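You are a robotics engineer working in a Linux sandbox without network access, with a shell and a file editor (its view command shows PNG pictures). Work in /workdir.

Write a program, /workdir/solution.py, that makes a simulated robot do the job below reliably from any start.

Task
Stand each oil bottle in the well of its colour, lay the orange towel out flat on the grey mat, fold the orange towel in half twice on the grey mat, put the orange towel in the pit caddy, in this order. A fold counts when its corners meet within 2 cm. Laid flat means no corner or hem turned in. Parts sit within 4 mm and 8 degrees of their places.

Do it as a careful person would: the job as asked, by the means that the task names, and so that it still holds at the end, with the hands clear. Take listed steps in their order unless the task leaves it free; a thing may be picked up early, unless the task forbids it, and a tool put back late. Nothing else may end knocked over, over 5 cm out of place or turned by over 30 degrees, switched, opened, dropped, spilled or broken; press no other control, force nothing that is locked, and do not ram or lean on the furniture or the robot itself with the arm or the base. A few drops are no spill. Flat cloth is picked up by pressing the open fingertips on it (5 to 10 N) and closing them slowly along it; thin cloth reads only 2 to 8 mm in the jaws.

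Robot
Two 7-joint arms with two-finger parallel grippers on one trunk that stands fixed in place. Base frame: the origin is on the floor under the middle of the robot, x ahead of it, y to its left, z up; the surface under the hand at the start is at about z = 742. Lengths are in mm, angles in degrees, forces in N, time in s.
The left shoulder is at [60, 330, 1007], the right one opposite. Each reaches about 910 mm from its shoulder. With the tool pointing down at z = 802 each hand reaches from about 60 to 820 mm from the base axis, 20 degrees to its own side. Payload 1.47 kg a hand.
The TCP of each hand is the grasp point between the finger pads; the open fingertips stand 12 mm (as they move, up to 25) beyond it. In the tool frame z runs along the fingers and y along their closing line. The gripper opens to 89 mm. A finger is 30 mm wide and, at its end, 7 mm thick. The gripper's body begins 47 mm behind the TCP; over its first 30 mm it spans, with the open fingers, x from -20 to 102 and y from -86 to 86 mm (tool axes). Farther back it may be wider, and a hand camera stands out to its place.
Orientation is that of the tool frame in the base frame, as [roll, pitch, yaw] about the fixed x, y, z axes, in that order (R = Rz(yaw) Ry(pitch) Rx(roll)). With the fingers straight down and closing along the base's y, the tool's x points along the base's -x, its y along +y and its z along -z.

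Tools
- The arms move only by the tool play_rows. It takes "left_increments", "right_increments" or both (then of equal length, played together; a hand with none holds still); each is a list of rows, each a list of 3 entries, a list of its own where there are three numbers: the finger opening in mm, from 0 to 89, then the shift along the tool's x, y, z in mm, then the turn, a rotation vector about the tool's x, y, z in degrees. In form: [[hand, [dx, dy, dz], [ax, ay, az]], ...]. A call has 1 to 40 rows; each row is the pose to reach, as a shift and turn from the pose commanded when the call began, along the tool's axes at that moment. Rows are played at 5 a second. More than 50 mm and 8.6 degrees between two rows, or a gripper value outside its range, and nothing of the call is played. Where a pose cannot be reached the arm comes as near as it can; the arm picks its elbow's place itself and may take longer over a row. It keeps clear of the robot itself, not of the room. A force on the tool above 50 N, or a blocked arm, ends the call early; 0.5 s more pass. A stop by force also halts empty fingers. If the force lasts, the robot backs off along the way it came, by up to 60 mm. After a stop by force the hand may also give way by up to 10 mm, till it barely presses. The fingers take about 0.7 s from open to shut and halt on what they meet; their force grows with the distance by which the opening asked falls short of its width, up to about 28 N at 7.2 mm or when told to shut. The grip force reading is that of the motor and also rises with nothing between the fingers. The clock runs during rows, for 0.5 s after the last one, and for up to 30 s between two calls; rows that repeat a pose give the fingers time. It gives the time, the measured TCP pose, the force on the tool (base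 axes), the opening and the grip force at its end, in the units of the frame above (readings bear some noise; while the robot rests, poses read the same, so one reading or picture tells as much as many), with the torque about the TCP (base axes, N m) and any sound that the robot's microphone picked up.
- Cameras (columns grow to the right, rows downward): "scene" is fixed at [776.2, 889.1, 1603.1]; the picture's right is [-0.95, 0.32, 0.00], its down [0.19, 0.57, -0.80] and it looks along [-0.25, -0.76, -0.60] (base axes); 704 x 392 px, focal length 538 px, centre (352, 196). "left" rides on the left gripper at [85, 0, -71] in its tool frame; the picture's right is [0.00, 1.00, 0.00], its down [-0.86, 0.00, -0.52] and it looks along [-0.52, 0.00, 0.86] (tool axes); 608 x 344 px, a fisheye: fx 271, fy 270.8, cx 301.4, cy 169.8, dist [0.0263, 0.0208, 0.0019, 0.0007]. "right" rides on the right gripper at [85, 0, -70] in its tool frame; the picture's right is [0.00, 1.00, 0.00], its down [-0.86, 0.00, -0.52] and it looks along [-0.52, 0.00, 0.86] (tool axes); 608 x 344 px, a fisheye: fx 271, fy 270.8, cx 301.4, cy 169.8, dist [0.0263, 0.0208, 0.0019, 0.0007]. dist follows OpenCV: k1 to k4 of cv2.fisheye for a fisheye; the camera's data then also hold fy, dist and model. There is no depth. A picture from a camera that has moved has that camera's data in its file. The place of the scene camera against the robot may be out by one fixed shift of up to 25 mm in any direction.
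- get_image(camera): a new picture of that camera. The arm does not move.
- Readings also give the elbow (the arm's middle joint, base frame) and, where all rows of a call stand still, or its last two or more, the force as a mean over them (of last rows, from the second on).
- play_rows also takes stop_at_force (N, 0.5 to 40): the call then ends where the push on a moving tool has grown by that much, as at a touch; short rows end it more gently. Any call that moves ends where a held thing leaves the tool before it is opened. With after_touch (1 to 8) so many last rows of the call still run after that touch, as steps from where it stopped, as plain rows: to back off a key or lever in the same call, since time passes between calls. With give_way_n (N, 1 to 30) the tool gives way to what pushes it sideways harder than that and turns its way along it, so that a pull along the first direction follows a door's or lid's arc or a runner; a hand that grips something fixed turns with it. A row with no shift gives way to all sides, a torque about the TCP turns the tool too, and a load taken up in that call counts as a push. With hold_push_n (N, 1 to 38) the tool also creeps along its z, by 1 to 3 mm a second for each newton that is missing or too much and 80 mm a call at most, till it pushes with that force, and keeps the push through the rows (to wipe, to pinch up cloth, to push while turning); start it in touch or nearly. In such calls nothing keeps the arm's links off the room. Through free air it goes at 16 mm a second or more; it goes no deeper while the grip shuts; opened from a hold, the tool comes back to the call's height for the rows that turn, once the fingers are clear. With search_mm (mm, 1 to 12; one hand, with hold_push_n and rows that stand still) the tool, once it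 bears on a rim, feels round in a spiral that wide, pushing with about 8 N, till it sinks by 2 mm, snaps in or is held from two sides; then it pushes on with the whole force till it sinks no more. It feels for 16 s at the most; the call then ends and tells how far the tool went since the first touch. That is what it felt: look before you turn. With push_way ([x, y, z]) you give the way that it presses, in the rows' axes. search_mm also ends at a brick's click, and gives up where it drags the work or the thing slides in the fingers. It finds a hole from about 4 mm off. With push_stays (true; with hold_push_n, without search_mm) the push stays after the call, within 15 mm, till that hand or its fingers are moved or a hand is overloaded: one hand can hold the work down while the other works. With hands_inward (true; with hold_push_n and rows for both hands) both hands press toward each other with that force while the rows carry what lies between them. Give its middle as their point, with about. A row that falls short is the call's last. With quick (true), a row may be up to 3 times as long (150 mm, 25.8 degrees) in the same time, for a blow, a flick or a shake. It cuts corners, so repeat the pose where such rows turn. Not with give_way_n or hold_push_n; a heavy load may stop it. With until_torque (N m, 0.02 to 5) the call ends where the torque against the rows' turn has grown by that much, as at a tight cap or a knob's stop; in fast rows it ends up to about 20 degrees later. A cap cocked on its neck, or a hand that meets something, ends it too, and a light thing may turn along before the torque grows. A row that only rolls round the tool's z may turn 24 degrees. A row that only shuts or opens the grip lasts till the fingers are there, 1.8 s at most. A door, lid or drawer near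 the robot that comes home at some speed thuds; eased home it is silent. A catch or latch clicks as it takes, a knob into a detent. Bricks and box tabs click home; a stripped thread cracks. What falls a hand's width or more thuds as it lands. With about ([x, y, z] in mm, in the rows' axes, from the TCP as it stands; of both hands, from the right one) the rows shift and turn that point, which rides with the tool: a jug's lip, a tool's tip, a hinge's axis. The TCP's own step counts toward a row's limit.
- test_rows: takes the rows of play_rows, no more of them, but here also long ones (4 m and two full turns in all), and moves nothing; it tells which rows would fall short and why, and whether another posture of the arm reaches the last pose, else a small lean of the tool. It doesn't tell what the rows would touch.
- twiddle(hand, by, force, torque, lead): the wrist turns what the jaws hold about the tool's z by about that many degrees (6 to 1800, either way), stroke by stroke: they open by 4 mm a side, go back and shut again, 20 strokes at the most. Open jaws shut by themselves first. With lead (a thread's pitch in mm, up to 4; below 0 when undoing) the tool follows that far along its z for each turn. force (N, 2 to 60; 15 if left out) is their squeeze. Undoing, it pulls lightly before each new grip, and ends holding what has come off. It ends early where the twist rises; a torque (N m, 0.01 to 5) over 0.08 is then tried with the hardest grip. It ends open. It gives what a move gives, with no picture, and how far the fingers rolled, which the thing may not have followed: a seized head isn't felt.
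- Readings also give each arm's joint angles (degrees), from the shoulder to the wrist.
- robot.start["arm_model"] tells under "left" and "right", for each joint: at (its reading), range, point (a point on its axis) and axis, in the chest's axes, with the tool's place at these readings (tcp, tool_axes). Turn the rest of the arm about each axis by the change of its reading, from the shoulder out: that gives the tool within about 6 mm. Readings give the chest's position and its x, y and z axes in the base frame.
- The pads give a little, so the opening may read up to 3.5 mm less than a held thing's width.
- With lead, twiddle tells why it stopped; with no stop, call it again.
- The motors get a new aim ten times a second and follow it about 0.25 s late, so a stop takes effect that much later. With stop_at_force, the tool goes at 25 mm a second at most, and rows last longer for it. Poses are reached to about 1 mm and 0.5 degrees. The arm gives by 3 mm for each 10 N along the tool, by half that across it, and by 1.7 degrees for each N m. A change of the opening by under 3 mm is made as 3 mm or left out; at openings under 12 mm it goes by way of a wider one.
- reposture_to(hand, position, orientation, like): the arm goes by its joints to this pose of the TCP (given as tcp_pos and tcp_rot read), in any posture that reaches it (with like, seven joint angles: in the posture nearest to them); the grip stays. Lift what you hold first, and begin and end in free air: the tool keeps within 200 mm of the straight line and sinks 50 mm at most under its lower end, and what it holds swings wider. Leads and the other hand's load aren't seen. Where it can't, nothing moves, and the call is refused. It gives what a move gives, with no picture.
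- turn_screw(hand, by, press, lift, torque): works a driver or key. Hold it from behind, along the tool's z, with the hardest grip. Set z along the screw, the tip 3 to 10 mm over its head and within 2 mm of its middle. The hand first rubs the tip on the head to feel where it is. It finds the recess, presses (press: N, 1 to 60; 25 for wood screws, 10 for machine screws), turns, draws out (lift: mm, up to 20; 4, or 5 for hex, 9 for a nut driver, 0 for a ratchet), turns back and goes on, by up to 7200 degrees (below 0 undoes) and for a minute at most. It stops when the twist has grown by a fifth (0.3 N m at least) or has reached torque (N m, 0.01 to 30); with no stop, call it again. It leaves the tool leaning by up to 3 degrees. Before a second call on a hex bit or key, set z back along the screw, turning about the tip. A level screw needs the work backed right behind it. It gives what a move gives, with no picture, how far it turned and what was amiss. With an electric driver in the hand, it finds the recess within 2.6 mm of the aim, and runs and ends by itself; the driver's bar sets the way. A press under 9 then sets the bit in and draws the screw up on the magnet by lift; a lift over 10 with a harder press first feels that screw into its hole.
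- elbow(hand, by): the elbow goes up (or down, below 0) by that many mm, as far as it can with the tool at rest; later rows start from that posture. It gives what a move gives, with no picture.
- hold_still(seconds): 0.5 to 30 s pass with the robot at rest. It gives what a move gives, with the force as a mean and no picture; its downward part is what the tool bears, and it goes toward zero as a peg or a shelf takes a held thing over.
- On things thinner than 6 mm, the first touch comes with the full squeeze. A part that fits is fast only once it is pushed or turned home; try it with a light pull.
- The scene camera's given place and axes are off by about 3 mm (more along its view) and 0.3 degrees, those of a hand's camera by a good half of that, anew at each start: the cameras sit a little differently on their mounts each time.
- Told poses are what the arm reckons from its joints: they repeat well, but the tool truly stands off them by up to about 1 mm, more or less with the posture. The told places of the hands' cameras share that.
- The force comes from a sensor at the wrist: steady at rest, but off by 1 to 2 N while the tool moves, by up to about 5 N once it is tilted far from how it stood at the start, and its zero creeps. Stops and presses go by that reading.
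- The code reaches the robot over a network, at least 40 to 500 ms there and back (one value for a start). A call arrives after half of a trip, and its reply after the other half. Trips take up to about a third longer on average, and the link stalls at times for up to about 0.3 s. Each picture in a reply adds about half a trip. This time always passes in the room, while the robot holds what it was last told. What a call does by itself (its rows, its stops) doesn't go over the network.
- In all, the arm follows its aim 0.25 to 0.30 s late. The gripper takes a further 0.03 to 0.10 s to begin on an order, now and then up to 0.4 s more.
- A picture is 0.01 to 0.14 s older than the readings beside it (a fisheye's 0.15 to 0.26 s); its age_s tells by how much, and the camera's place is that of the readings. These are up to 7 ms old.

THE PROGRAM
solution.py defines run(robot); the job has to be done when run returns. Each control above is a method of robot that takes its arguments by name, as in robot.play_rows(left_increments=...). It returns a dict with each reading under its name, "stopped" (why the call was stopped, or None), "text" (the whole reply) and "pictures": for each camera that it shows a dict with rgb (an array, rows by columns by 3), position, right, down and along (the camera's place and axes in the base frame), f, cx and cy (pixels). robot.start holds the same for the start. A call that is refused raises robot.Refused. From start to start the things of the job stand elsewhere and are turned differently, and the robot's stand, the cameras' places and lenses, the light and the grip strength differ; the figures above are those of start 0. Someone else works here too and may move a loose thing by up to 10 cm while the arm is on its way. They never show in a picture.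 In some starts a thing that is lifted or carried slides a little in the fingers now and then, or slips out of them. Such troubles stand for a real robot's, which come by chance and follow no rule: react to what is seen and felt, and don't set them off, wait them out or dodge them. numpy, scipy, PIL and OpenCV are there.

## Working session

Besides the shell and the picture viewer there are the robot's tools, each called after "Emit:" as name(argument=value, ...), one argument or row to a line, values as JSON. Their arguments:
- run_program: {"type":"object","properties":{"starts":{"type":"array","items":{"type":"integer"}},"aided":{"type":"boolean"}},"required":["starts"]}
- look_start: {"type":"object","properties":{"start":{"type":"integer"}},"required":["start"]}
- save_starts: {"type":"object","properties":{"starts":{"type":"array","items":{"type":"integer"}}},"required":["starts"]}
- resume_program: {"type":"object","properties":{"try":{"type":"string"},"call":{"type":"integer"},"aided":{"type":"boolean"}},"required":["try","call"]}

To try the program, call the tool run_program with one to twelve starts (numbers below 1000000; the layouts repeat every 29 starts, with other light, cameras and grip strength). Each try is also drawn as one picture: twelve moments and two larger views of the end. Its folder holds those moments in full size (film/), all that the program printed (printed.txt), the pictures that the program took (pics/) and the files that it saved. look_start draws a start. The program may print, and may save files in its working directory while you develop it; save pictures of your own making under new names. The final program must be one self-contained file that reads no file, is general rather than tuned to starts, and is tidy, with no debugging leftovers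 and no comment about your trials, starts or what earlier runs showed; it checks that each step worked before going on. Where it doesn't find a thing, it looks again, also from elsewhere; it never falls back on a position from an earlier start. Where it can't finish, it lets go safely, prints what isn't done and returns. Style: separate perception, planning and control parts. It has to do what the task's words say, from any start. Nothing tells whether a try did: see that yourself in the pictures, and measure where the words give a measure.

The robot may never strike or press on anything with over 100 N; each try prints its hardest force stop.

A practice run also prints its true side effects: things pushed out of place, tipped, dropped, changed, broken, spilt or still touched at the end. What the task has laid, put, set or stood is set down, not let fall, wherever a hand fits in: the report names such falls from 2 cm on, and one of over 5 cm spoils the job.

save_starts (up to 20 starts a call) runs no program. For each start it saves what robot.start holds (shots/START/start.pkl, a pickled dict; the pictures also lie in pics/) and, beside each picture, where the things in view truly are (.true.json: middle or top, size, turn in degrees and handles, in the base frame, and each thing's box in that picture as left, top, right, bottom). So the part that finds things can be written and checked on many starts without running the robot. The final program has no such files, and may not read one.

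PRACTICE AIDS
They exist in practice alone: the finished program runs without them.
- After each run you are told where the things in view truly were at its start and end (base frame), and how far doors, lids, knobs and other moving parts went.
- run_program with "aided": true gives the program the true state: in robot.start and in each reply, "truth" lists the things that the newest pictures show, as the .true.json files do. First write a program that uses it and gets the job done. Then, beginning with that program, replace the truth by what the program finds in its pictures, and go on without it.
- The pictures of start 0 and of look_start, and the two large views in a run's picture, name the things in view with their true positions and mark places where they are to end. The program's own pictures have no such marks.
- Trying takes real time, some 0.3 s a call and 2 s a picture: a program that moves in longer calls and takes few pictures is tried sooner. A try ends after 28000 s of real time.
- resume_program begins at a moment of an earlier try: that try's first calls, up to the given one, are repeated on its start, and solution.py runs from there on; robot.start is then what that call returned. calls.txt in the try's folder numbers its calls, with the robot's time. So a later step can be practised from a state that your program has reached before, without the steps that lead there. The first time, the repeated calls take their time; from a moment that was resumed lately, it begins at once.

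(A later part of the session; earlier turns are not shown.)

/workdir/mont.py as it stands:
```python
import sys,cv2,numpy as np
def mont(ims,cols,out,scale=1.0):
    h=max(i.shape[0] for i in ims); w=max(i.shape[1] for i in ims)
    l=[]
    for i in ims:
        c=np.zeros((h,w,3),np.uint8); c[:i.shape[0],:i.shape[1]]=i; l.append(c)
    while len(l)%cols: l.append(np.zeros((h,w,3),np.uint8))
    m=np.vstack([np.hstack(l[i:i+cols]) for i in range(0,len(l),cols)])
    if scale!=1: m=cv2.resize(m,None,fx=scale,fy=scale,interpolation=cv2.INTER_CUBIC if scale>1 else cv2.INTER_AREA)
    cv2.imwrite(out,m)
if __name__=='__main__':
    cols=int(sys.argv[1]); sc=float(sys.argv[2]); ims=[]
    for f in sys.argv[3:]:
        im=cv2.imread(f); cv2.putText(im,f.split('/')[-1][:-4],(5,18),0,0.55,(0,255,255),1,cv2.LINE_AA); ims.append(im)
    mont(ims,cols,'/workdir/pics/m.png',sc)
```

View /workdir/pics/m.png

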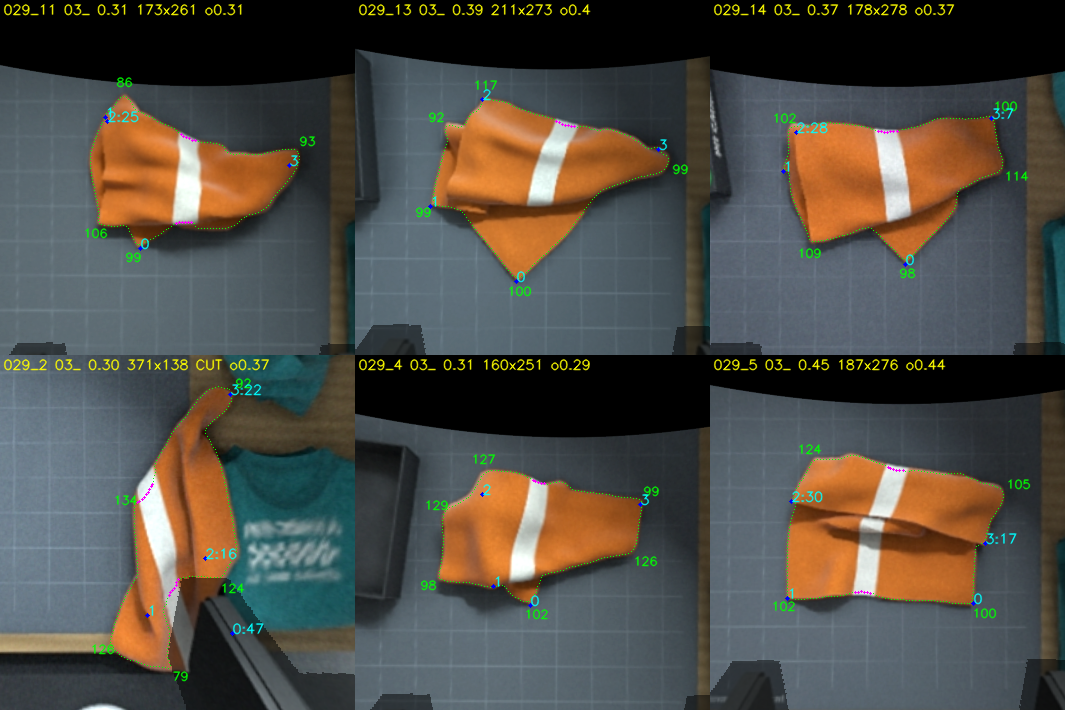

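```bash
cd /workdir; sed -n 8,16p runs/029_start2/log.txt | cut -c1-420; python3 - <<'E'
import glob,cv2,sys
sys.path.insert(0,'/workdir')
from mont import mont
ims=[]
for r in sorted(glob.glob('runs/027*')+glob.glob('runs/028*')):
    f=[f for f in sorted(glob.glob(r+'/pics/*scene.png')) if '000_' not in f][0]
    im=cv2.imread(f)[0:260,230:560].copy(); cv2.putText(im,r[5:],(3,14),0,0.45,(0,255,255),1,cv2.LINE_AA); ims.append(im)
mont(ims,5,'pics/m.png',1.15)
E
```

```text
   . 18.9 play l16 [203.5, 252.8, 830.4] F[-0.2, -0.3, -0.1] w86.0/0.1 q[66, -88, -54, 181, -54, 87, 51] r16 [329.8, 112.6, 830.5] F[-0.4, -0.3, -0.3] w69.5/0.0 q[24, 24, 37, 115, -19, 47, 96]   
   . 21.1 play l16 [205.5, 252.1, 797.9] F[0.0, -0.4, 0.0] w86.0/0.1 q[74, -116, -82, 181, -81, 116, 60] {'stop_at_force': 2.5}   left hand out of reach, approached as far as the arm can: row 8 (row 8: joint 2, 4 at its end (1 is at the shoulder); short by 6.0 mm and 0.0 degrees)
   . 24.8 play r16 [330.8, 113.8, 766.8] F[0.2, -0.8, 1.8] w69.5/0.4 q[28, 31, 32, 116, -25, 39, 100] {'stop_at_force': 2.5} stopped in row 16 (right hand): the force on the tool changed by as much as was asked; the commanded pose now lies on the row's line, as far along as the tool got 
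   . 26.0 play l3 [206.1, 251.5, 794.1] F[-0.2, -0.2, 0.1] w86.0/0.0 q[74, -115, -84, 181, -83, 115, 59] r3 [330.6, 114.3, 764.8] F[0.1, 0.1, 5.1] w70.6/1.8 q[28, 32, 31, 116, -26, 38, 100] {'hold_push_n': 7}   left hand out of reach, approached as far as the arm can: row 3 (row 3: joint 2, 4 at its end (1 is at the shoulder); short by 0.0 mm and 0.0 degrees)
   . 32.6 play l6 [207.8, 251.0, 791.1] F[-0.1, -0.6, 0.1] w41.0/0.2 q[74, -114, -85, 181, -84, 114, 59] r6 [330.8, 116.0, 770.6] F[1.2, 1.5, 7.2] w33.5/1.9 q[28, 31, 32, 116, -25, 39, 100] {'hold_push_n': 7}   left hand out of reach, approached as far as the arm can: row 3 (row 3: joint 2, 4 at its end (1 is at the shoulder); short by 0.0 mm and 0.0 degrees)
   . 39.1 play l30 [238.7, -170.8, 1140.4] F[0.2, -0.1, -0.1] w0.0/22.2 q[114, 22, -61, 70, 19, 98, -3] r30 [239.6, -358.8, 1141.8] F[0.1, -0.2, -0.5] w6.5/8.7 q[21, -56, -12, 128, -11, 108, 80]   
   . 46.9 play l36 [239.5, -65.7, 1139.2] F[-0.1, -0.2, 0.0] w0.0/22.3 q[132, -14, -57, 96, -11, 92, 14] r36 [240.5, -465.6, 1140.1] F[-0.3, 0.1, -0.5] w6.5/8.5 q[21, -56, -25, 124, -22, 109, 68] {'stop_at_force': 1.5}  
   . 48.5 hold {'seconds': 1}  
   . 54.1 play l24 [500.1, -69.4, 794.3] F[0.0, -0.3, 0.0] w0.0/22.9 q[80, 47, -48, 95, 41, 57, -43] r24 [500.1, -461.0, 795.0] F[-0.4, -0.1, -0.1] w6.5/8.8 q[38, 26, -55, 129, 33, 41, 28]   
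```

View /workdir/pics/m.png

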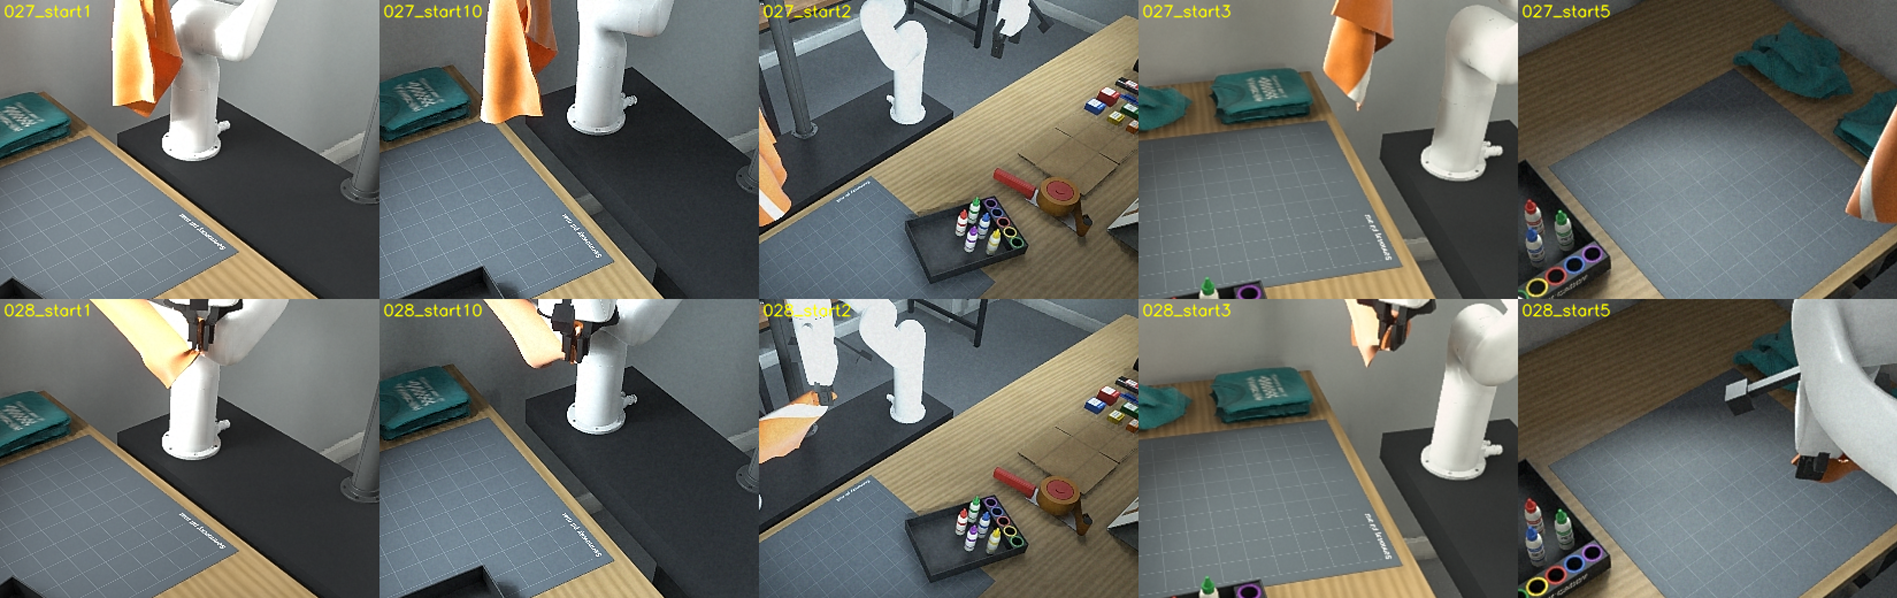

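```bash
cd /workdir && ls && cat build.sh && cat src/a_base.py src/b_see.py
```

```text
build.sh
dev
geo.py
last.sh
mont.py
pics
runs
shots
solution.py
src
start0
summ.py
top.py
cd /workdir; cat src/a_base.py src/b*.py src/c*.py src/d*.py src/e*.py "$@" > solution.py; python3 -m pyflakes solution.py 2>/dev/null | head; python3 -c "import ast;ast.parse(open('solution.py').read())"
"""Stands the oil bottles in their wells, spreads and folds the towel, and puts it in the caddy.

The file has five parts: geometry, perception, planning, control and the steps of the job.
Lengths are in mm, angles in degrees, forces in N; places are in the robot's base frame.
"""
from collections import namedtuple
from itertools import combinations

import cv2
import numpy as np
from scipy.spatial.transform import Rotation

# The robot
HANDS = ("left", "right")
SHOULDER = {"left": np.array([60.0, 330.0, 1007.0]), "right": np.array([60.0, -330.0, 1007.0])}
WRIST_TO_TCP = 247.0
WRIST_OFFSET = 76.0
FULL_STRETCH = 640.0            # shoulder to wrist, with the elbow not quite straight
EASY_STRETCH = 625.0
CAMERA_IN_TOOL = np.array([85.0, 0.0, -71.0])
CLEAR_VIEW = 21.0               # from the tool's z to the middle of what the fingers leave free
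TIP = 25.0                      # how far the nearly shut fingertips stand beyond the TCP
OPEN = 89.0

# The things
TABLE = 742.0
HUES = {"red": 4.0, "yellow": 54.0, "green": 135.0, "blue": 218.0, "purple": 279.0}
RIM = 776.5                     # height of the rings on the wells
WELL_PITCH = 35.5
WELLS_TO_TRAY = 135.0           # from the row of wells to the middle of the tray
CADDY_SIZE = (274.0, 184.0)
WELLS_TO_MIDDLE = 115.0
FLOOR = 744.5                   # floor of the tray and of the wells
BOTTLE_RADIUS = 13.0
BOTTLE_HEIGHT = 95.0
CAP_HEIGHT = 78.0               # middle of the cap over the bottle's foot
GRIP_HEIGHT = 66.0              # TCP over the foot of a held bottle
FOOT_HIDDEN = 1.3               # the foot's rounded edge looks this much farther off than it is
MAT_SIZE = np.array([494.0, 474.0])
TOWEL_LENGTH, TOWEL_WIDTH = 372.0, 257.0


# ======================================================================================
# Geometry
# ======================================================================================

Pose = namedtuple("Pose", "pos yaw lean grip")
Pose.__doc__ = """A pose of a hand: the tool points down with its camera toward the heading
`yaw`; then the fingers swing out along the level vector `lean`, by its length in degrees."""


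def pose_at(xy, z, yaw, grip, lean=(0.0, 0.0)):
    return Pose(np.array([xy[0], xy[1], z], float), float(yaw), np.array(lean, float), float(grip))


def norm(v):
    return float(np.linalg.norm(v))


def unit(v):
    return np.asarray(v, float) / max(norm(v), 1e-9)


def wrap(angle):
    return (angle + 180.0) % 360.0 - 180.0


def heading(v):
    return float(np.degrees(np.arctan2(v[1], v[0])))


def way(angle):
    return np.array([np.cos(np.radians(angle)), np.sin(np.radians(angle))])


def left_of(v):
    return np.array([-v[1], v[0]])


def swing(lean):
    return Rotation.from_rotvec([lean[1], -lean[0], 0.0], degrees=True)


def rotation(pose):
    return swing(pose.lean) * Rotation.from_euler("xyz", [180.0, 0.0, pose.yaw], degrees=True)


def pose_from(position, turn, grip):
    axis = turn.apply([0.0, 0.0, 1.0])
    lean = unit(axis[:2]) * np.degrees(np.arctan2(norm(axis[:2]), -axis[2]))
    yaw = heading((swing(lean).inv() * turn).apply([1.0, 0.0, 0.0]))
    return Pose(np.array(position, float), yaw, lean, grip)


def shifted(pose, xy=(0.0, 0.0), z=0.0):
    return pose._replace(pos=pose.pos + [xy[0], xy[1], z])


def project(picture, points):
    """Pixels (column, row) at which a hand camera shows points of the base frame."""
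    d = np.asarray(points, float) - picture["position"]
    x, y, z = d @ picture["right"], d @ picture["down"], d @ picture["along"]
    r = np.maximum(np.hypot(x, y), 1e-9)
    angle = np.arctan2(r, z)
    k, a2 = picture["dist"], angle * angle
    scale = angle * (1 + a2 * (k[0] + a2 * (k[1] + a2 * (k[2] + a2 * k[3])))) / r
    return np.stack([picture["cx"] + picture["f"] * x * scale,
                     picture["cy"] + picture["fy"] * y * scale], -1)


# ======================================================================================
# Perception
# ======================================================================================

def gripper_mask(picture, tool):
    """Pixels that the hand's own fingers and body may cover."""
    half = tool.grip / 2
    reach = TIP - 13.0 * (tool.grip / OPEN) ** 3
    boxes = [((-22, 24), (-70, 70), (-75, -50))]
    for side in (-1, 1):
        boxes.append(((-17, 17), (side * (half - 3), side * (half + 12)), (-25, reach + 3)))
        boxes.append(((-17, 19), (side * (half - 3), side * (half + 24)), (-50, reach - 32)))
    mask = np.zeros(picture["rgb"].shape[:2], np.uint8)
    for xs, ys, zs in boxes:
        points = [(x, y, z) for x in xs for y in np.linspace(*ys, 5) for z in zs]
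        pixels = project(picture, tool.pos + rotation(tool).apply(points))
        cv2.fillConvexPoly(mask, cv2.convexHull(np.int32(np.clip(pixels, -2000, 2000))), 1)
    return mask


def sample(picture, points):
    """Colours (0 to 1) at a grid of points, and where the camera really sees them."""
    pixels = project(picture, points).astype(np.float32)
    columns, rows = pixels[..., 0], pixels[..., 1]
    rgb = cv2.remap(picture["rgb"], columns, rows, cv2.INTER_LINEAR).astype(np.float32) / 255
    seen = cv2.remap(1 - picture["covered"], columns, rows, cv2.INTER_NEAREST) > 0
    seen &= np.hypot(columns - picture["cx"], rows - picture["cy"]) < 1.13 * picture["f"]
    return rgb, seen


class Plan:
    """A picture laid out on a level plane; rows run along x and columns along y."""

    def __init__(self, picture, middle, half, z, step):
        self.step, self.z = step, z
        half = np.broadcast_to(half, 2)
        self.origin = np.asarray(middle, float)[:2] - half
        x, y = np.meshgrid(*[o + np.arange(0, 2 * h + step / 2, step)
                             for o, h in zip(self.origin, half)], indexing="ij")
        self.xy = np.dstack([x, y])
        self.rgb, self.seen = sample(picture, np.dstack([x, y, np.full_like(x, z)]))
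        self.hue, self.saturation, self.value = cv2.split(cv2.cvtColor(self.rgb, cv2.COLOR_RGB2HSV))

    def place(self, row, column):
        return self.origin + self.step * np.array([row, column], float)

    def at(self, layer, xy):
        """Values of a layer at places; 0 off the plan."""
        index = (np.asarray(xy, float).reshape(1, -1, 2) - self.origin) / self.step
        index = index.astype(np.float32)
        values = cv2.remap(np.float32(layer), index[..., 1], index[..., 0], cv2.INTER_LINEAR)
        return values.reshape(np.shape(xy)[:-1])

    def disc(self, radius):
        size = 2 * int(round(radius / self.step)) + 1
        return cv2.getStructuringElement(cv2.MORPH_ELLIPSE, (size, size))

    def coloured(self, colour):
        least = 0.55 if colour == "yellow" else 0.38
        width = 11.0 if colour in ("red", "yellow") else 22.0
        return ((np.abs(wrap(self.hue - HUES[colour])) < width) & (self.saturation > least)
                & (self.value > 0.12) & self.seen)


def circle(radius, count=24):
    return radius * np.array([way(a) for a in np.arange(count) * 360.0 / count])


# -------------------------------------------------------------------- bottles and caddy

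Ring = namedtuple("Ring", "xy colour")


def band_kernel(step, inner, outer, facing=0.0, span=180.0):
    """Averages over a ring, or over its arc within `span` of a heading."""
    size = int(np.ceil(outer / step)) + 1
    x, y = np.mgrid[-size:size + 1, -size:size + 1] * step
    r = np.hypot(x, y)
    kernel = np.clip((outer - r) / step + 0.5, 0, 1) * np.clip((r - inner) / step + 0.5, 0, 1)
    kernel *= np.abs(wrap(np.degrees(np.arctan2(y, x)) - facing)) <= span
    return np.float32(kernel / kernel.sum())


def fit_circle(plan, layer, near, slack, high, low, facing=0.0, span=180.0):
    """The centre round which a layer is high between one pair of radii and low between another,
    and by how much."""
    fit = (cv2.filter2D(layer, -1, band_kernel(plan.step, *high, facing, span))
           - cv2.filter2D(layer, -1, band_kernel(plan.step, *low, facing, span)))
    fit[np.linalg.norm(plan.xy - near, axis=2) > slack] = -1.0
    weight = np.maximum(fit - 0.93 * fit.max(), 0)
    if not weight.any():
        return near, 0.0
    return (plan.xy * weight[..., None]).sum((0, 1)) / weight.sum(), float(fit.max())


def centre_ring(picture, xy):
    """The exact middle of a bright ring round a dark hole that lies near xy."""
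    plan = Plan(picture, xy, 24.0, RIM, 0.4)
    value = np.minimum(plan.value, np.percentile(plan.at(plan.value, xy + circle(15.3)), 60))
    return fit_circle(plan, value, xy, 5.0, (14.0, 16.6), (10.0, 12.6))[0]


def miss_of_foot(picture, foot, well, colour):
    """How far a held bottle, just over its well, has to move to line up with it.

    Its foot and the ring are measured in one picture, so the camera's own errors cancel.
    """
    facing = heading(picture["position"][:2] - well)
    plan = Plan(picture, foot, 30.0, foot[2], 0.3)
    white = plan.rgb.min(2)
    white = np.minimum(white / max(np.median(plan.at(white, foot[:2] + circle(5.0))), 0.05), 0.8)
    foot, edge = fit_circle(plan, white, foot[:2], 10.0, (11.5, 13.0), (13.0, 14.5), facing, 75.0)
    plan = Plan(picture, well, 28.0, RIM, 0.3)
    paint = np.float32(plan.saturation * plan.value * (np.abs(wrap(plan.hue - HUES[colour])) < 25))
    ring, clear = fit_circle(plan, paint, well, 6.0, (15.2, 17.0), (17.0, 18.8), facing, 70.0)
    if edge < 0.15:
        return None
    dbg('   foot',r1(foot),'ring',r1(ring-well),round(edge,2),round(clear,2))
    return (ring if clear > 0.03 else well) - foot + FOOT_HIDDEN * way(facing + 180.0)


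def find_rings(picture, middle, half):
    """Empty wells. A ring that glare has bleached comes without a colour."""
    plan = Plan(picture, middle, half, RIM, 1.25)
    shade = np.log(plan.value + 0.04)
    arcs = np.sort([cv2.filter2D(shade, -1, band_kernel(plan.step, 14.0, 16.6, facing, 22.5))
                    for facing in range(0, 360, 45)], axis=0)
    contrast = arcs[:3].mean(0) - cv2.filter2D(shade, -1, band_kernel(plan.step, -1.0, 11.5))
    contrast *= cv2.erode(np.uint8(plan.seen), plan.disc(12.0))
    peaks = (contrast > 0.6) & (contrast == cv2.dilate(contrast, plan.disc(14.0)))
    masks = {colour: plan.coloured(colour) for colour in HUES}
    rings = []
    for xy in plan.xy[peaks][np.argsort(-contrast[peaks])][:12]:
        xy = centre_ring(picture, xy)
        share = {c: plan.at(mask, xy + circle(15.3)).mean() for c, mask in masks.items()}
        colour = max(share, key=share.get)
        rings.append(Ring(xy, colour if share[colour] > 0.35 else None))
    return rings


def find_standing(picture, middle, half):
    """Places of upright bottles by colour: a coloured cap on a white shoulder."""
    plan = Plan(picture, middle, half, FLOOR + CAP_HEIGHT, 0.8)
    found = {}
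    for colour in HUES:
        mask = cv2.morphologyEx(np.uint8(plan.coloured(colour)), cv2.MORPH_CLOSE, plan.disc(1.0))
        mask = cv2.morphologyEx(mask, cv2.MORPH_OPEN, plan.disc(5.5))
        count, labels, stats, _ = cv2.connectedComponentsWithStats(mask)
        palest = 0.33
        for label in range(1, count):
            if not 170 < stats[label, cv2.CC_STAT_AREA] * plan.step ** 2 < 480:
                continue
            depth = cv2.distanceTransform(np.uint8(labels == label), cv2.DIST_L2, 5)
            depth = cv2.GaussianBlur(depth, (0, 0), 1.5)
            xy = plan.xy[depth > 0.85 * depth.max()].mean(0)
            facing = heading(picture["position"][:2] - xy)
            shoulder = [[*(xy + 12.0 * way(facing + a)), FLOOR + z]
                        for a in (-40, -20, 0, 20, 40) for z in (58.0, 63.0)]
            rgb, _ = sample(picture, np.array([shoulder]))
            tint = np.median(1 - rgb.min(2) / (rgb.max(2) + 1e-3))
            bright = np.median(rgb.max(2)) > 0.5 * plan.at(plan.value, xy + circle(5.0, 8)).mean()
            if tint < palest and bright and plan.at(plan.seen, xy + circle(11.0)).mean() > 0.8:
                palest, found[colour] = tint, xy
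    return found


class Caddy(namedtuple("Caddy", "middle row side order")):
    """`middle` is the middle well, `row` the direction in which the wells follow `order`,
    and `side` says whether the tray lies to the left (1) or right (-1) of that direction."""

    @property
    def inward(self):
        return self.side * left_of(self.row)

    @property
    def tray(self):
        return self.middle + WELLS_TO_TRAY * self.inward

    def well(self, colour):
        return self.middle + (self.order.index(colour) - 2) * WELL_PITCH * self.row

    def outline(self, margin=0.0):
        centre = self.middle + WELLS_TO_MIDDLE * self.inward
        long, short = np.array(CADDY_SIZE) / 2 + margin
        return np.array([centre + a * long * self.inward + b * short * self.row
                         for a, b in ((-1, -1), (-1, 1), (1, 1), (1, -1))])

    def distance(self, xy):
        """How far a place lies outside the caddy; below 0 inside it."""
        return -cv2.pointPolygonTest(np.float32(self.outline()), (float(xy[0]), float(xy[1])), True)


def fit_row(places, indices):
    """Middle and direction of the row of wells through places with known numbers."""
    places, along = np.array(places), (np.array(indices) - 2.0) * WELL_PITCH
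    row = unit((along - along.mean()) @ (places - places.mean(0)))
    return places.mean(0) - along.mean() * row, row


def find_row(rings):
    """Five rings in a row at the wells' pitch, in their order."""
    for first, last in combinations(rings, 2):
        if abs(norm(last.xy - first.xy) - 4 * WELL_PITCH) < 7:
            wanted = np.linspace(first.xy, last.xy, 5)
            row = [min(rings, key=lambda ring: norm(ring.xy - xy)) for xy in wanted]
            if all(norm(ring.xy - xy) < 3.5 for ring, xy in zip(row, wanted)):
                return row
    return None


def read_caddy(picture, row):
    """The caddy from its five empty wells; None if their colours can't be told."""
    named = [ring.colour for ring in row if ring.colour]
    if len(set(named)) < max(4, len(named)):
        return None
    spare = [colour for colour in HUES if colour not in named]
    order = tuple(ring.colour or spare[0] for ring in row)
    middle, direction = fit_row([ring.xy for ring in row], range(5))
    plan = Plan(picture, middle, 280.0, RIM - 10, 2.0)

    def wall_brightness(caddy):
        corners = caddy.outline(-3.0)
        walls = np.concatenate([np.linspace(corners[a], corners[b], 30)[6:]
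                                for a, b in ((0, 3), (1, 2))])
        seen = plan.at(plan.seen, walls) > 0.9
        return np.median(plan.at(plan.value, walls)[seen]) if seen.sum() > 8 else 1.0

    return min((Caddy(middle, direction, side, order) for side in (1, -1)), key=wall_brightness)


def refit_caddy(caddy, rings, bottles):
    """A known caddy's new place, from its empty wells and the bottles in the others."""
    marks = [(ring.xy, ring.colour) for ring in rings] + [(xy, c) for c, xy in bottles.items()]
    named = [(xy, caddy.order.index(colour)) for xy, colour in marks if colour]
    trials = [caddy]
    for (a, i), (b, j) in combinations(named, 2):
        if i != j and abs(norm(a - b) - abs(i - j) * WELL_PITCH) < 5:
            middle, row = fit_row([a, b], [i, j])
            trials.append(caddy._replace(middle=middle, row=row))
    best = []
    for trial in trials:
        hits = {}
        for xy, colour in marks:
            for index, name in enumerate(caddy.order):
                if colour in (name, None) and norm(xy - trial.well(name)) < 5:
                    hits.setdefault(index, xy)
        if len(hits) > len(best):
            best = hits
    if len(best) < 3:
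        return None
    middle, row = fit_row(list(best.values()), list(best))
    return caddy._replace(middle=middle, row=row)
```

```bash
cd /workdir && cat src/b_see2.py src/c_plan.py
```

```text
# ------------------------------------------------------------------------ mat and towel

class Mat(namedtuple("Mat", "middle out")):
    """`out` runs along the mat's sides, away from the robot."""

    @property
    def left(self):
        return left_of(self.out)

    def place(self, depth, side):
        """The place `depth` behind the mat's front edge and `side` to the left of its middle."""
        return self.middle + (depth - MAT_SIZE[0] / 2) * self.out + side * self.left

    def depth(self, xy):
        return (xy - self.middle) @ self.out + MAT_SIZE[0] / 2

    def side(self, xy):
        return (xy - self.middle) @ self.left

    def margin(self, points):
        """How far the outermost of some points lies inside the mat."""
        offsets = np.abs((np.asarray(points) - self.middle) @ np.transpose([self.out, self.left]))
        return float((MAT_SIZE / 2 - offsets).min())


def find_mat(picture, middle):
    """The rectangle of the mat's size that is grey inside its edge and wood outside it."""
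    plan = Plan(picture, middle, 600.0, TABLE, 3.0)
    red, _, blue = cv2.split(plan.rgb)
    warmth = np.clip(((red - blue) / (red + blue + 0.02) - 0.06) / 0.06, -1, 1) * plan.seen
    grid = np.dstack(np.mgrid[-122:123, -122:123] * plan.step)
    best, mat = 0.3, None
    for angle in range(-44, 45, 2):
        axes = np.transpose([way(angle), way(angle + 90)])
        beyond = (np.abs(grid @ axes) - MAT_SIZE / 2).max(2)
        outside, inside = (beyond > 0) & (beyond < 15), (beyond < 0) & (beyond > -15)
        kernel = np.float32(outside / outside.sum() - inside / inside.sum()) / 2
        fit = cv2.filter2D(np.float32(warmth), -1, kernel, borderType=cv2.BORDER_CONSTANT)
        if fit.max() > best:
            best = fit.max()
            mat = Mat(plan.place(*np.unravel_index(fit.argmax(), fit.shape)), way(angle))
    dbg('mat',mat,best)
    return mat


Tip = namedtuple("Tip", "xy inward angle index")
Box = namedtuple("Box", "middle out depth width")


def fit_line(points):
    """A point on the line through points, and its direction from the first to the last."""
    direction = np.linalg.svd(points - points.mean(0), full_matrices=False)[2][0]
    return points.mean(0), direction * np.sign(direction @ (points[-1] - points[0]))


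def crossing(a, b):
    return a[0] + a[1] * (left_of(b[1]) @ (b[0] - a[0])) / (left_of(b[1]) @ a[1])


class Cloth:
    """The towel's outline, counterclockwise with a point every PITCH mm."""

    PITCH = 2.0

    def __init__(self, plan, mask, white):
        contour = max(cv2.findContours(mask, cv2.RETR_EXTERNAL, cv2.CHAIN_APPROX_NONE)[0], key=len)
        points = plan.origin + plan.step * contour[:, 0, ::-1]
        points = np.mean([np.roll(points, k, 0) for k in range(-2, 3)], axis=0)
        if cv2.contourArea(np.float32(points), True) < 0:
            points = points[::-1]
        run = np.cumsum(np.linalg.norm(points - np.roll(points, 1, 0), axis=1))
        marks = np.arange(run[0], run[-1], self.PITCH)
        self.outline = np.transpose([np.interp(marks, run, column) for column in points.T])
        self.area = cv2.contourArea(np.float32(self.outline))
        self.spread = self.area / (TOWEL_LENGTH * TOWEL_WIDTH)
        self.middle = plan.xy[mask > 0].mean(0)
        tangent = np.roll(self.outline, -3, 0) - np.roll(self.outline, 3, 0)
        normal = tangent[:, ::-1] * [-1, 1] / np.linalg.norm(tangent, axis=1)[:, None].clip(1e-6)
        self.striped = plan.at(white, self.outline + 8.0 * normal) > 0.5
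        self.whole = plan.at(plan.seen, self.outline - 5.0 * normal).min() > 0.5

    def run(self, first, last):
        """Indices of the outline from one index to another."""
        count = len(self.outline)
        return (first + np.arange((last - first) % count + 1)) % count

    def tips(self):
        """The corners of the outline, in their order along it."""
        ahead = np.roll(self.outline, -11, 0) - self.outline
        behind = np.roll(self.outline, 11, 0) - self.outline
        angles = np.degrees(np.arctan2(behind[:, 1], behind[:, 0])
                            - np.arctan2(ahead[:, 1], ahead[:, 0])) % 360
        least = np.min([np.roll(angles, k) for k in range(-9, 10)], axis=0)
        return [Tip(self.outline[i], unit(unit(ahead[i]) + unit(behind[i])), angles[i], i)
                for i in np.flatnonzero((angles == least) & (angles < 140))]

    def box(self, out):
        """The least rectangle round the outline; its `out` is the side nearest to that given."""
        angle = cv2.minAreaRect(np.float32(self.outline))[2]
        out = max((way(angle + 90 * k) for k in range(4)), key=lambda side: side @ out)
        axes = np.array([out, left_of(out)])
        low, high = np.percentile(self.outline @ axes.T, [2, 98], axis=0)
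        return Box((low + high) / 2 @ axes, out, *(high - low))


def find_towel(picture, middle, z=TABLE + 4.0):
    """The largest orange patch, with the white stripe that runs through it."""
    plan = Plan(picture, middle, 480.0, z, 1.25)
    red, green, _ = cv2.split(plan.rgb)
    tint = cv2.GaussianBlur((red - green) / (red + green + 0.04), (0, 0), 0.8)
    core = (tint > 0.21) & (np.abs(plan.hue - 22.0) < 10.0) & plan.seen
    core = cv2.morphologyEx(np.uint8(core), cv2.MORPH_OPEN, plan.disc(4.0))
    count, labels, stats, _ = cv2.connectedComponentsWithStats(cv2.dilate(core, plan.disc(22.0)))
    if count < 2:
        return None
    near = labels == 1 + np.argmax(stats[1:, cv2.CC_STAT_AREA])
    core = near & (core > 0)
    if core.sum() * plan.step ** 2 < 6000:
        return None
    orange = near & (tint > 0.62 * np.median(tint[core])) & (plan.hue > 8.0) & (plan.hue < 40.0)
    orange = cv2.morphologyEx(np.uint8(orange & plan.seen), cv2.MORPH_OPEN, plan.disc(2.5))
    between = cv2.morphologyEx(orange, cv2.MORPH_CLOSE, plan.disc(45.0)) > 0
    level = cv2.blur(green * core, (91, 91)) / cv2.blur(np.float32(core), (91, 91)).clip(1e-3)
    white = between & (plan.saturation < 0.3) & (green > 1.25 * level)
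    mask = cv2.morphologyEx(orange | np.uint8(white), cv2.MORPH_CLOSE, plan.disc(4.0))
    return Cloth(plan, mask, white)


# ======================================================================================
# Planning
# ======================================================================================

def bearing(hand, xy):
    """Heading from a hand's shoulder to a place."""
    return heading(np.asarray(xy)[:2] - SHOULDER[hand][:2])


def roll(hand, pose):
    """About the angle of the wrist's last joint; 0 with the camera away from the shoulder."""
    return wrap(pose.yaw - bearing(hand, pose.pos))


def stretch(hand, pose):
    """Distance from the shoulder to the wrist in a pose."""
    axis = rotation(pose).apply([0.0, 0.0, 1.0])
    wrist = pose.pos - WRIST_TO_TCP * axis - SHOULDER[hand]
    along = wrist @ axis
    return float(np.hypot(along, norm(wrist - along * axis) - WRIST_OFFSET))


def easy_yaw(hand, xy, yaw):
    """Of a yaw and its opposite, which close along the same line, the one that rolls less."""
    return min((yaw, yaw + 180.0), key=lambda y: abs(wrap(y - bearing(hand, xy))))


def within_reach(hand, pose, limit=EASY_STRETCH):
    """The pose, with the fingers swung outward just as far as the arm needs."""
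    outward = way(bearing(hand, pose.pos))
    for extra in range(0, 91, 2):
        leaned = pose._replace(lean=pose.lean + extra * outward)
        if stretch(hand, leaned) < limit:
            break
    return leaned


def drawn_in(hand, pose, limit=FULL_STRETCH):
    """The pose, moved toward the shoulder just as far as the arm needs."""
    inward = -way(bearing(hand, pose.pos))
    while stretch(hand, pose) > limit:
        pose = shifted(pose, 3.0 * inward)
    return pose


def view_pose(hand, xy, height, yaw=None):
    """Puts the hand's camera over a place on the table, or as nearly over it as it gets."""
    outward = bearing(hand, xy)
    yaw = outward if yaw is None else yaw
    sight = [-np.sin(np.radians(CLEAR_VIEW)), 0.0, np.cos(np.radians(CLEAR_VIEW))]
    for extra in range(0, 50, 2):
        pose = pose_at(xy, TABLE, yaw, OPEN, CLEAR_VIEW * way(yaw) + extra * way(outward))
        turn = rotation(pose)
        ray = turn.apply(sight)
        pose = pose._replace(pos=pose.pos + ray * height / ray[2] - turn.apply(CAMERA_IN_TOOL))
        if stretch(hand, pose) < EASY_STRETCH:
            break
    return drawn_in(hand, pose, EASY_STRETCH)


def rest_pose(hand):
    side = 1.0 if hand == "left" else -1.0
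    return pose_at((330.0, side * 440.0), 1060.0, side * 10.0, OPEN)


def blend(hand, a, b, share):
    """The pose part of the way from a to b; the wrist never rolls through its far side."""
    turn = roll(hand, b) - roll(hand, a) + wrap(bearing(hand, b.pos) - bearing(hand, a.pos))
    return Pose(a.pos + (b.pos - a.pos) * share, a.yaw + turn * share,
                a.lean + (b.lean - a.lean) * share, a.grip + (b.grip - a.grip) * share)


def rows_needed(hand, a, b, step):
    turn = blend(hand, a, b, 1.0).yaw - a.yaw
    slant = np.radians(max(norm(a.lean), norm(b.lean)))
    angle = np.hypot(turn, norm(b.lean - a.lean)) * (1 + 0.35 * slant)
    return int(np.ceil(max(norm(b.pos - a.pos) / step, angle / 7.8, 1.0)))


# ------------------------------------------------------------------------------ bottles

BottleGrasp = namedtuple("BottleGrasp", "hand pitch pick_yaw place_yaw")
OVER_BOTTLES = BOTTLE_HEIGHT + 8.0      # lift that takes a held bottle over the others


def bottle_pose(grasp, xy, yaw, lift, grip):
    """The pose that holds an upright bottle `lift` above the caddy's floor."""
    z = FLOOR + GRIP_HEIGHT + lift + 0.1 * grasp.pitch
    return pose_at(xy, z, yaw, grip, grasp.pitch * way(yaw))


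def plan_bottle(caddy, bottle, colour, hands=HANDS):
    """The most upright way to carry a bottle to its well.

    At the well the fingers have to close across the row, to pass the bottles beside it.
    """
    well, best = caddy.well(colour), None
    for hand in hands:
        for pitch in range(0, 46, 5):
            for skew in (0, -10, 10, -20, 20):
                for turn in (0.0, 180.0):
                    yaw = heading(caddy.row) + turn + skew
                    wrist = abs(wrap(yaw - bearing(hand, well)))
                    grasp = BottleGrasp(hand, pitch, bearing(hand, bottle) if pitch else yaw, yaw)
                    need = max(stretch(hand, bottle_pose(grasp, xy, y, OVER_BOTTLES, 0))
                               for xy, y in ((bottle, grasp.pick_yaw), (well, yaw)))
                    cost = (pitch + 0.7 * abs(skew) + 0.05 * wrist + 0.5 * max(wrist - 110, 0)
                            + 0.2 * max(need - EASY_STRETCH, 0) + 5 * max(need - FULL_STRETCH, 0)
                            + (12 if hand == "right" else 0))
                    if best is None or cost < best[0]:
                        best = cost, grasp
    return best[1]
```

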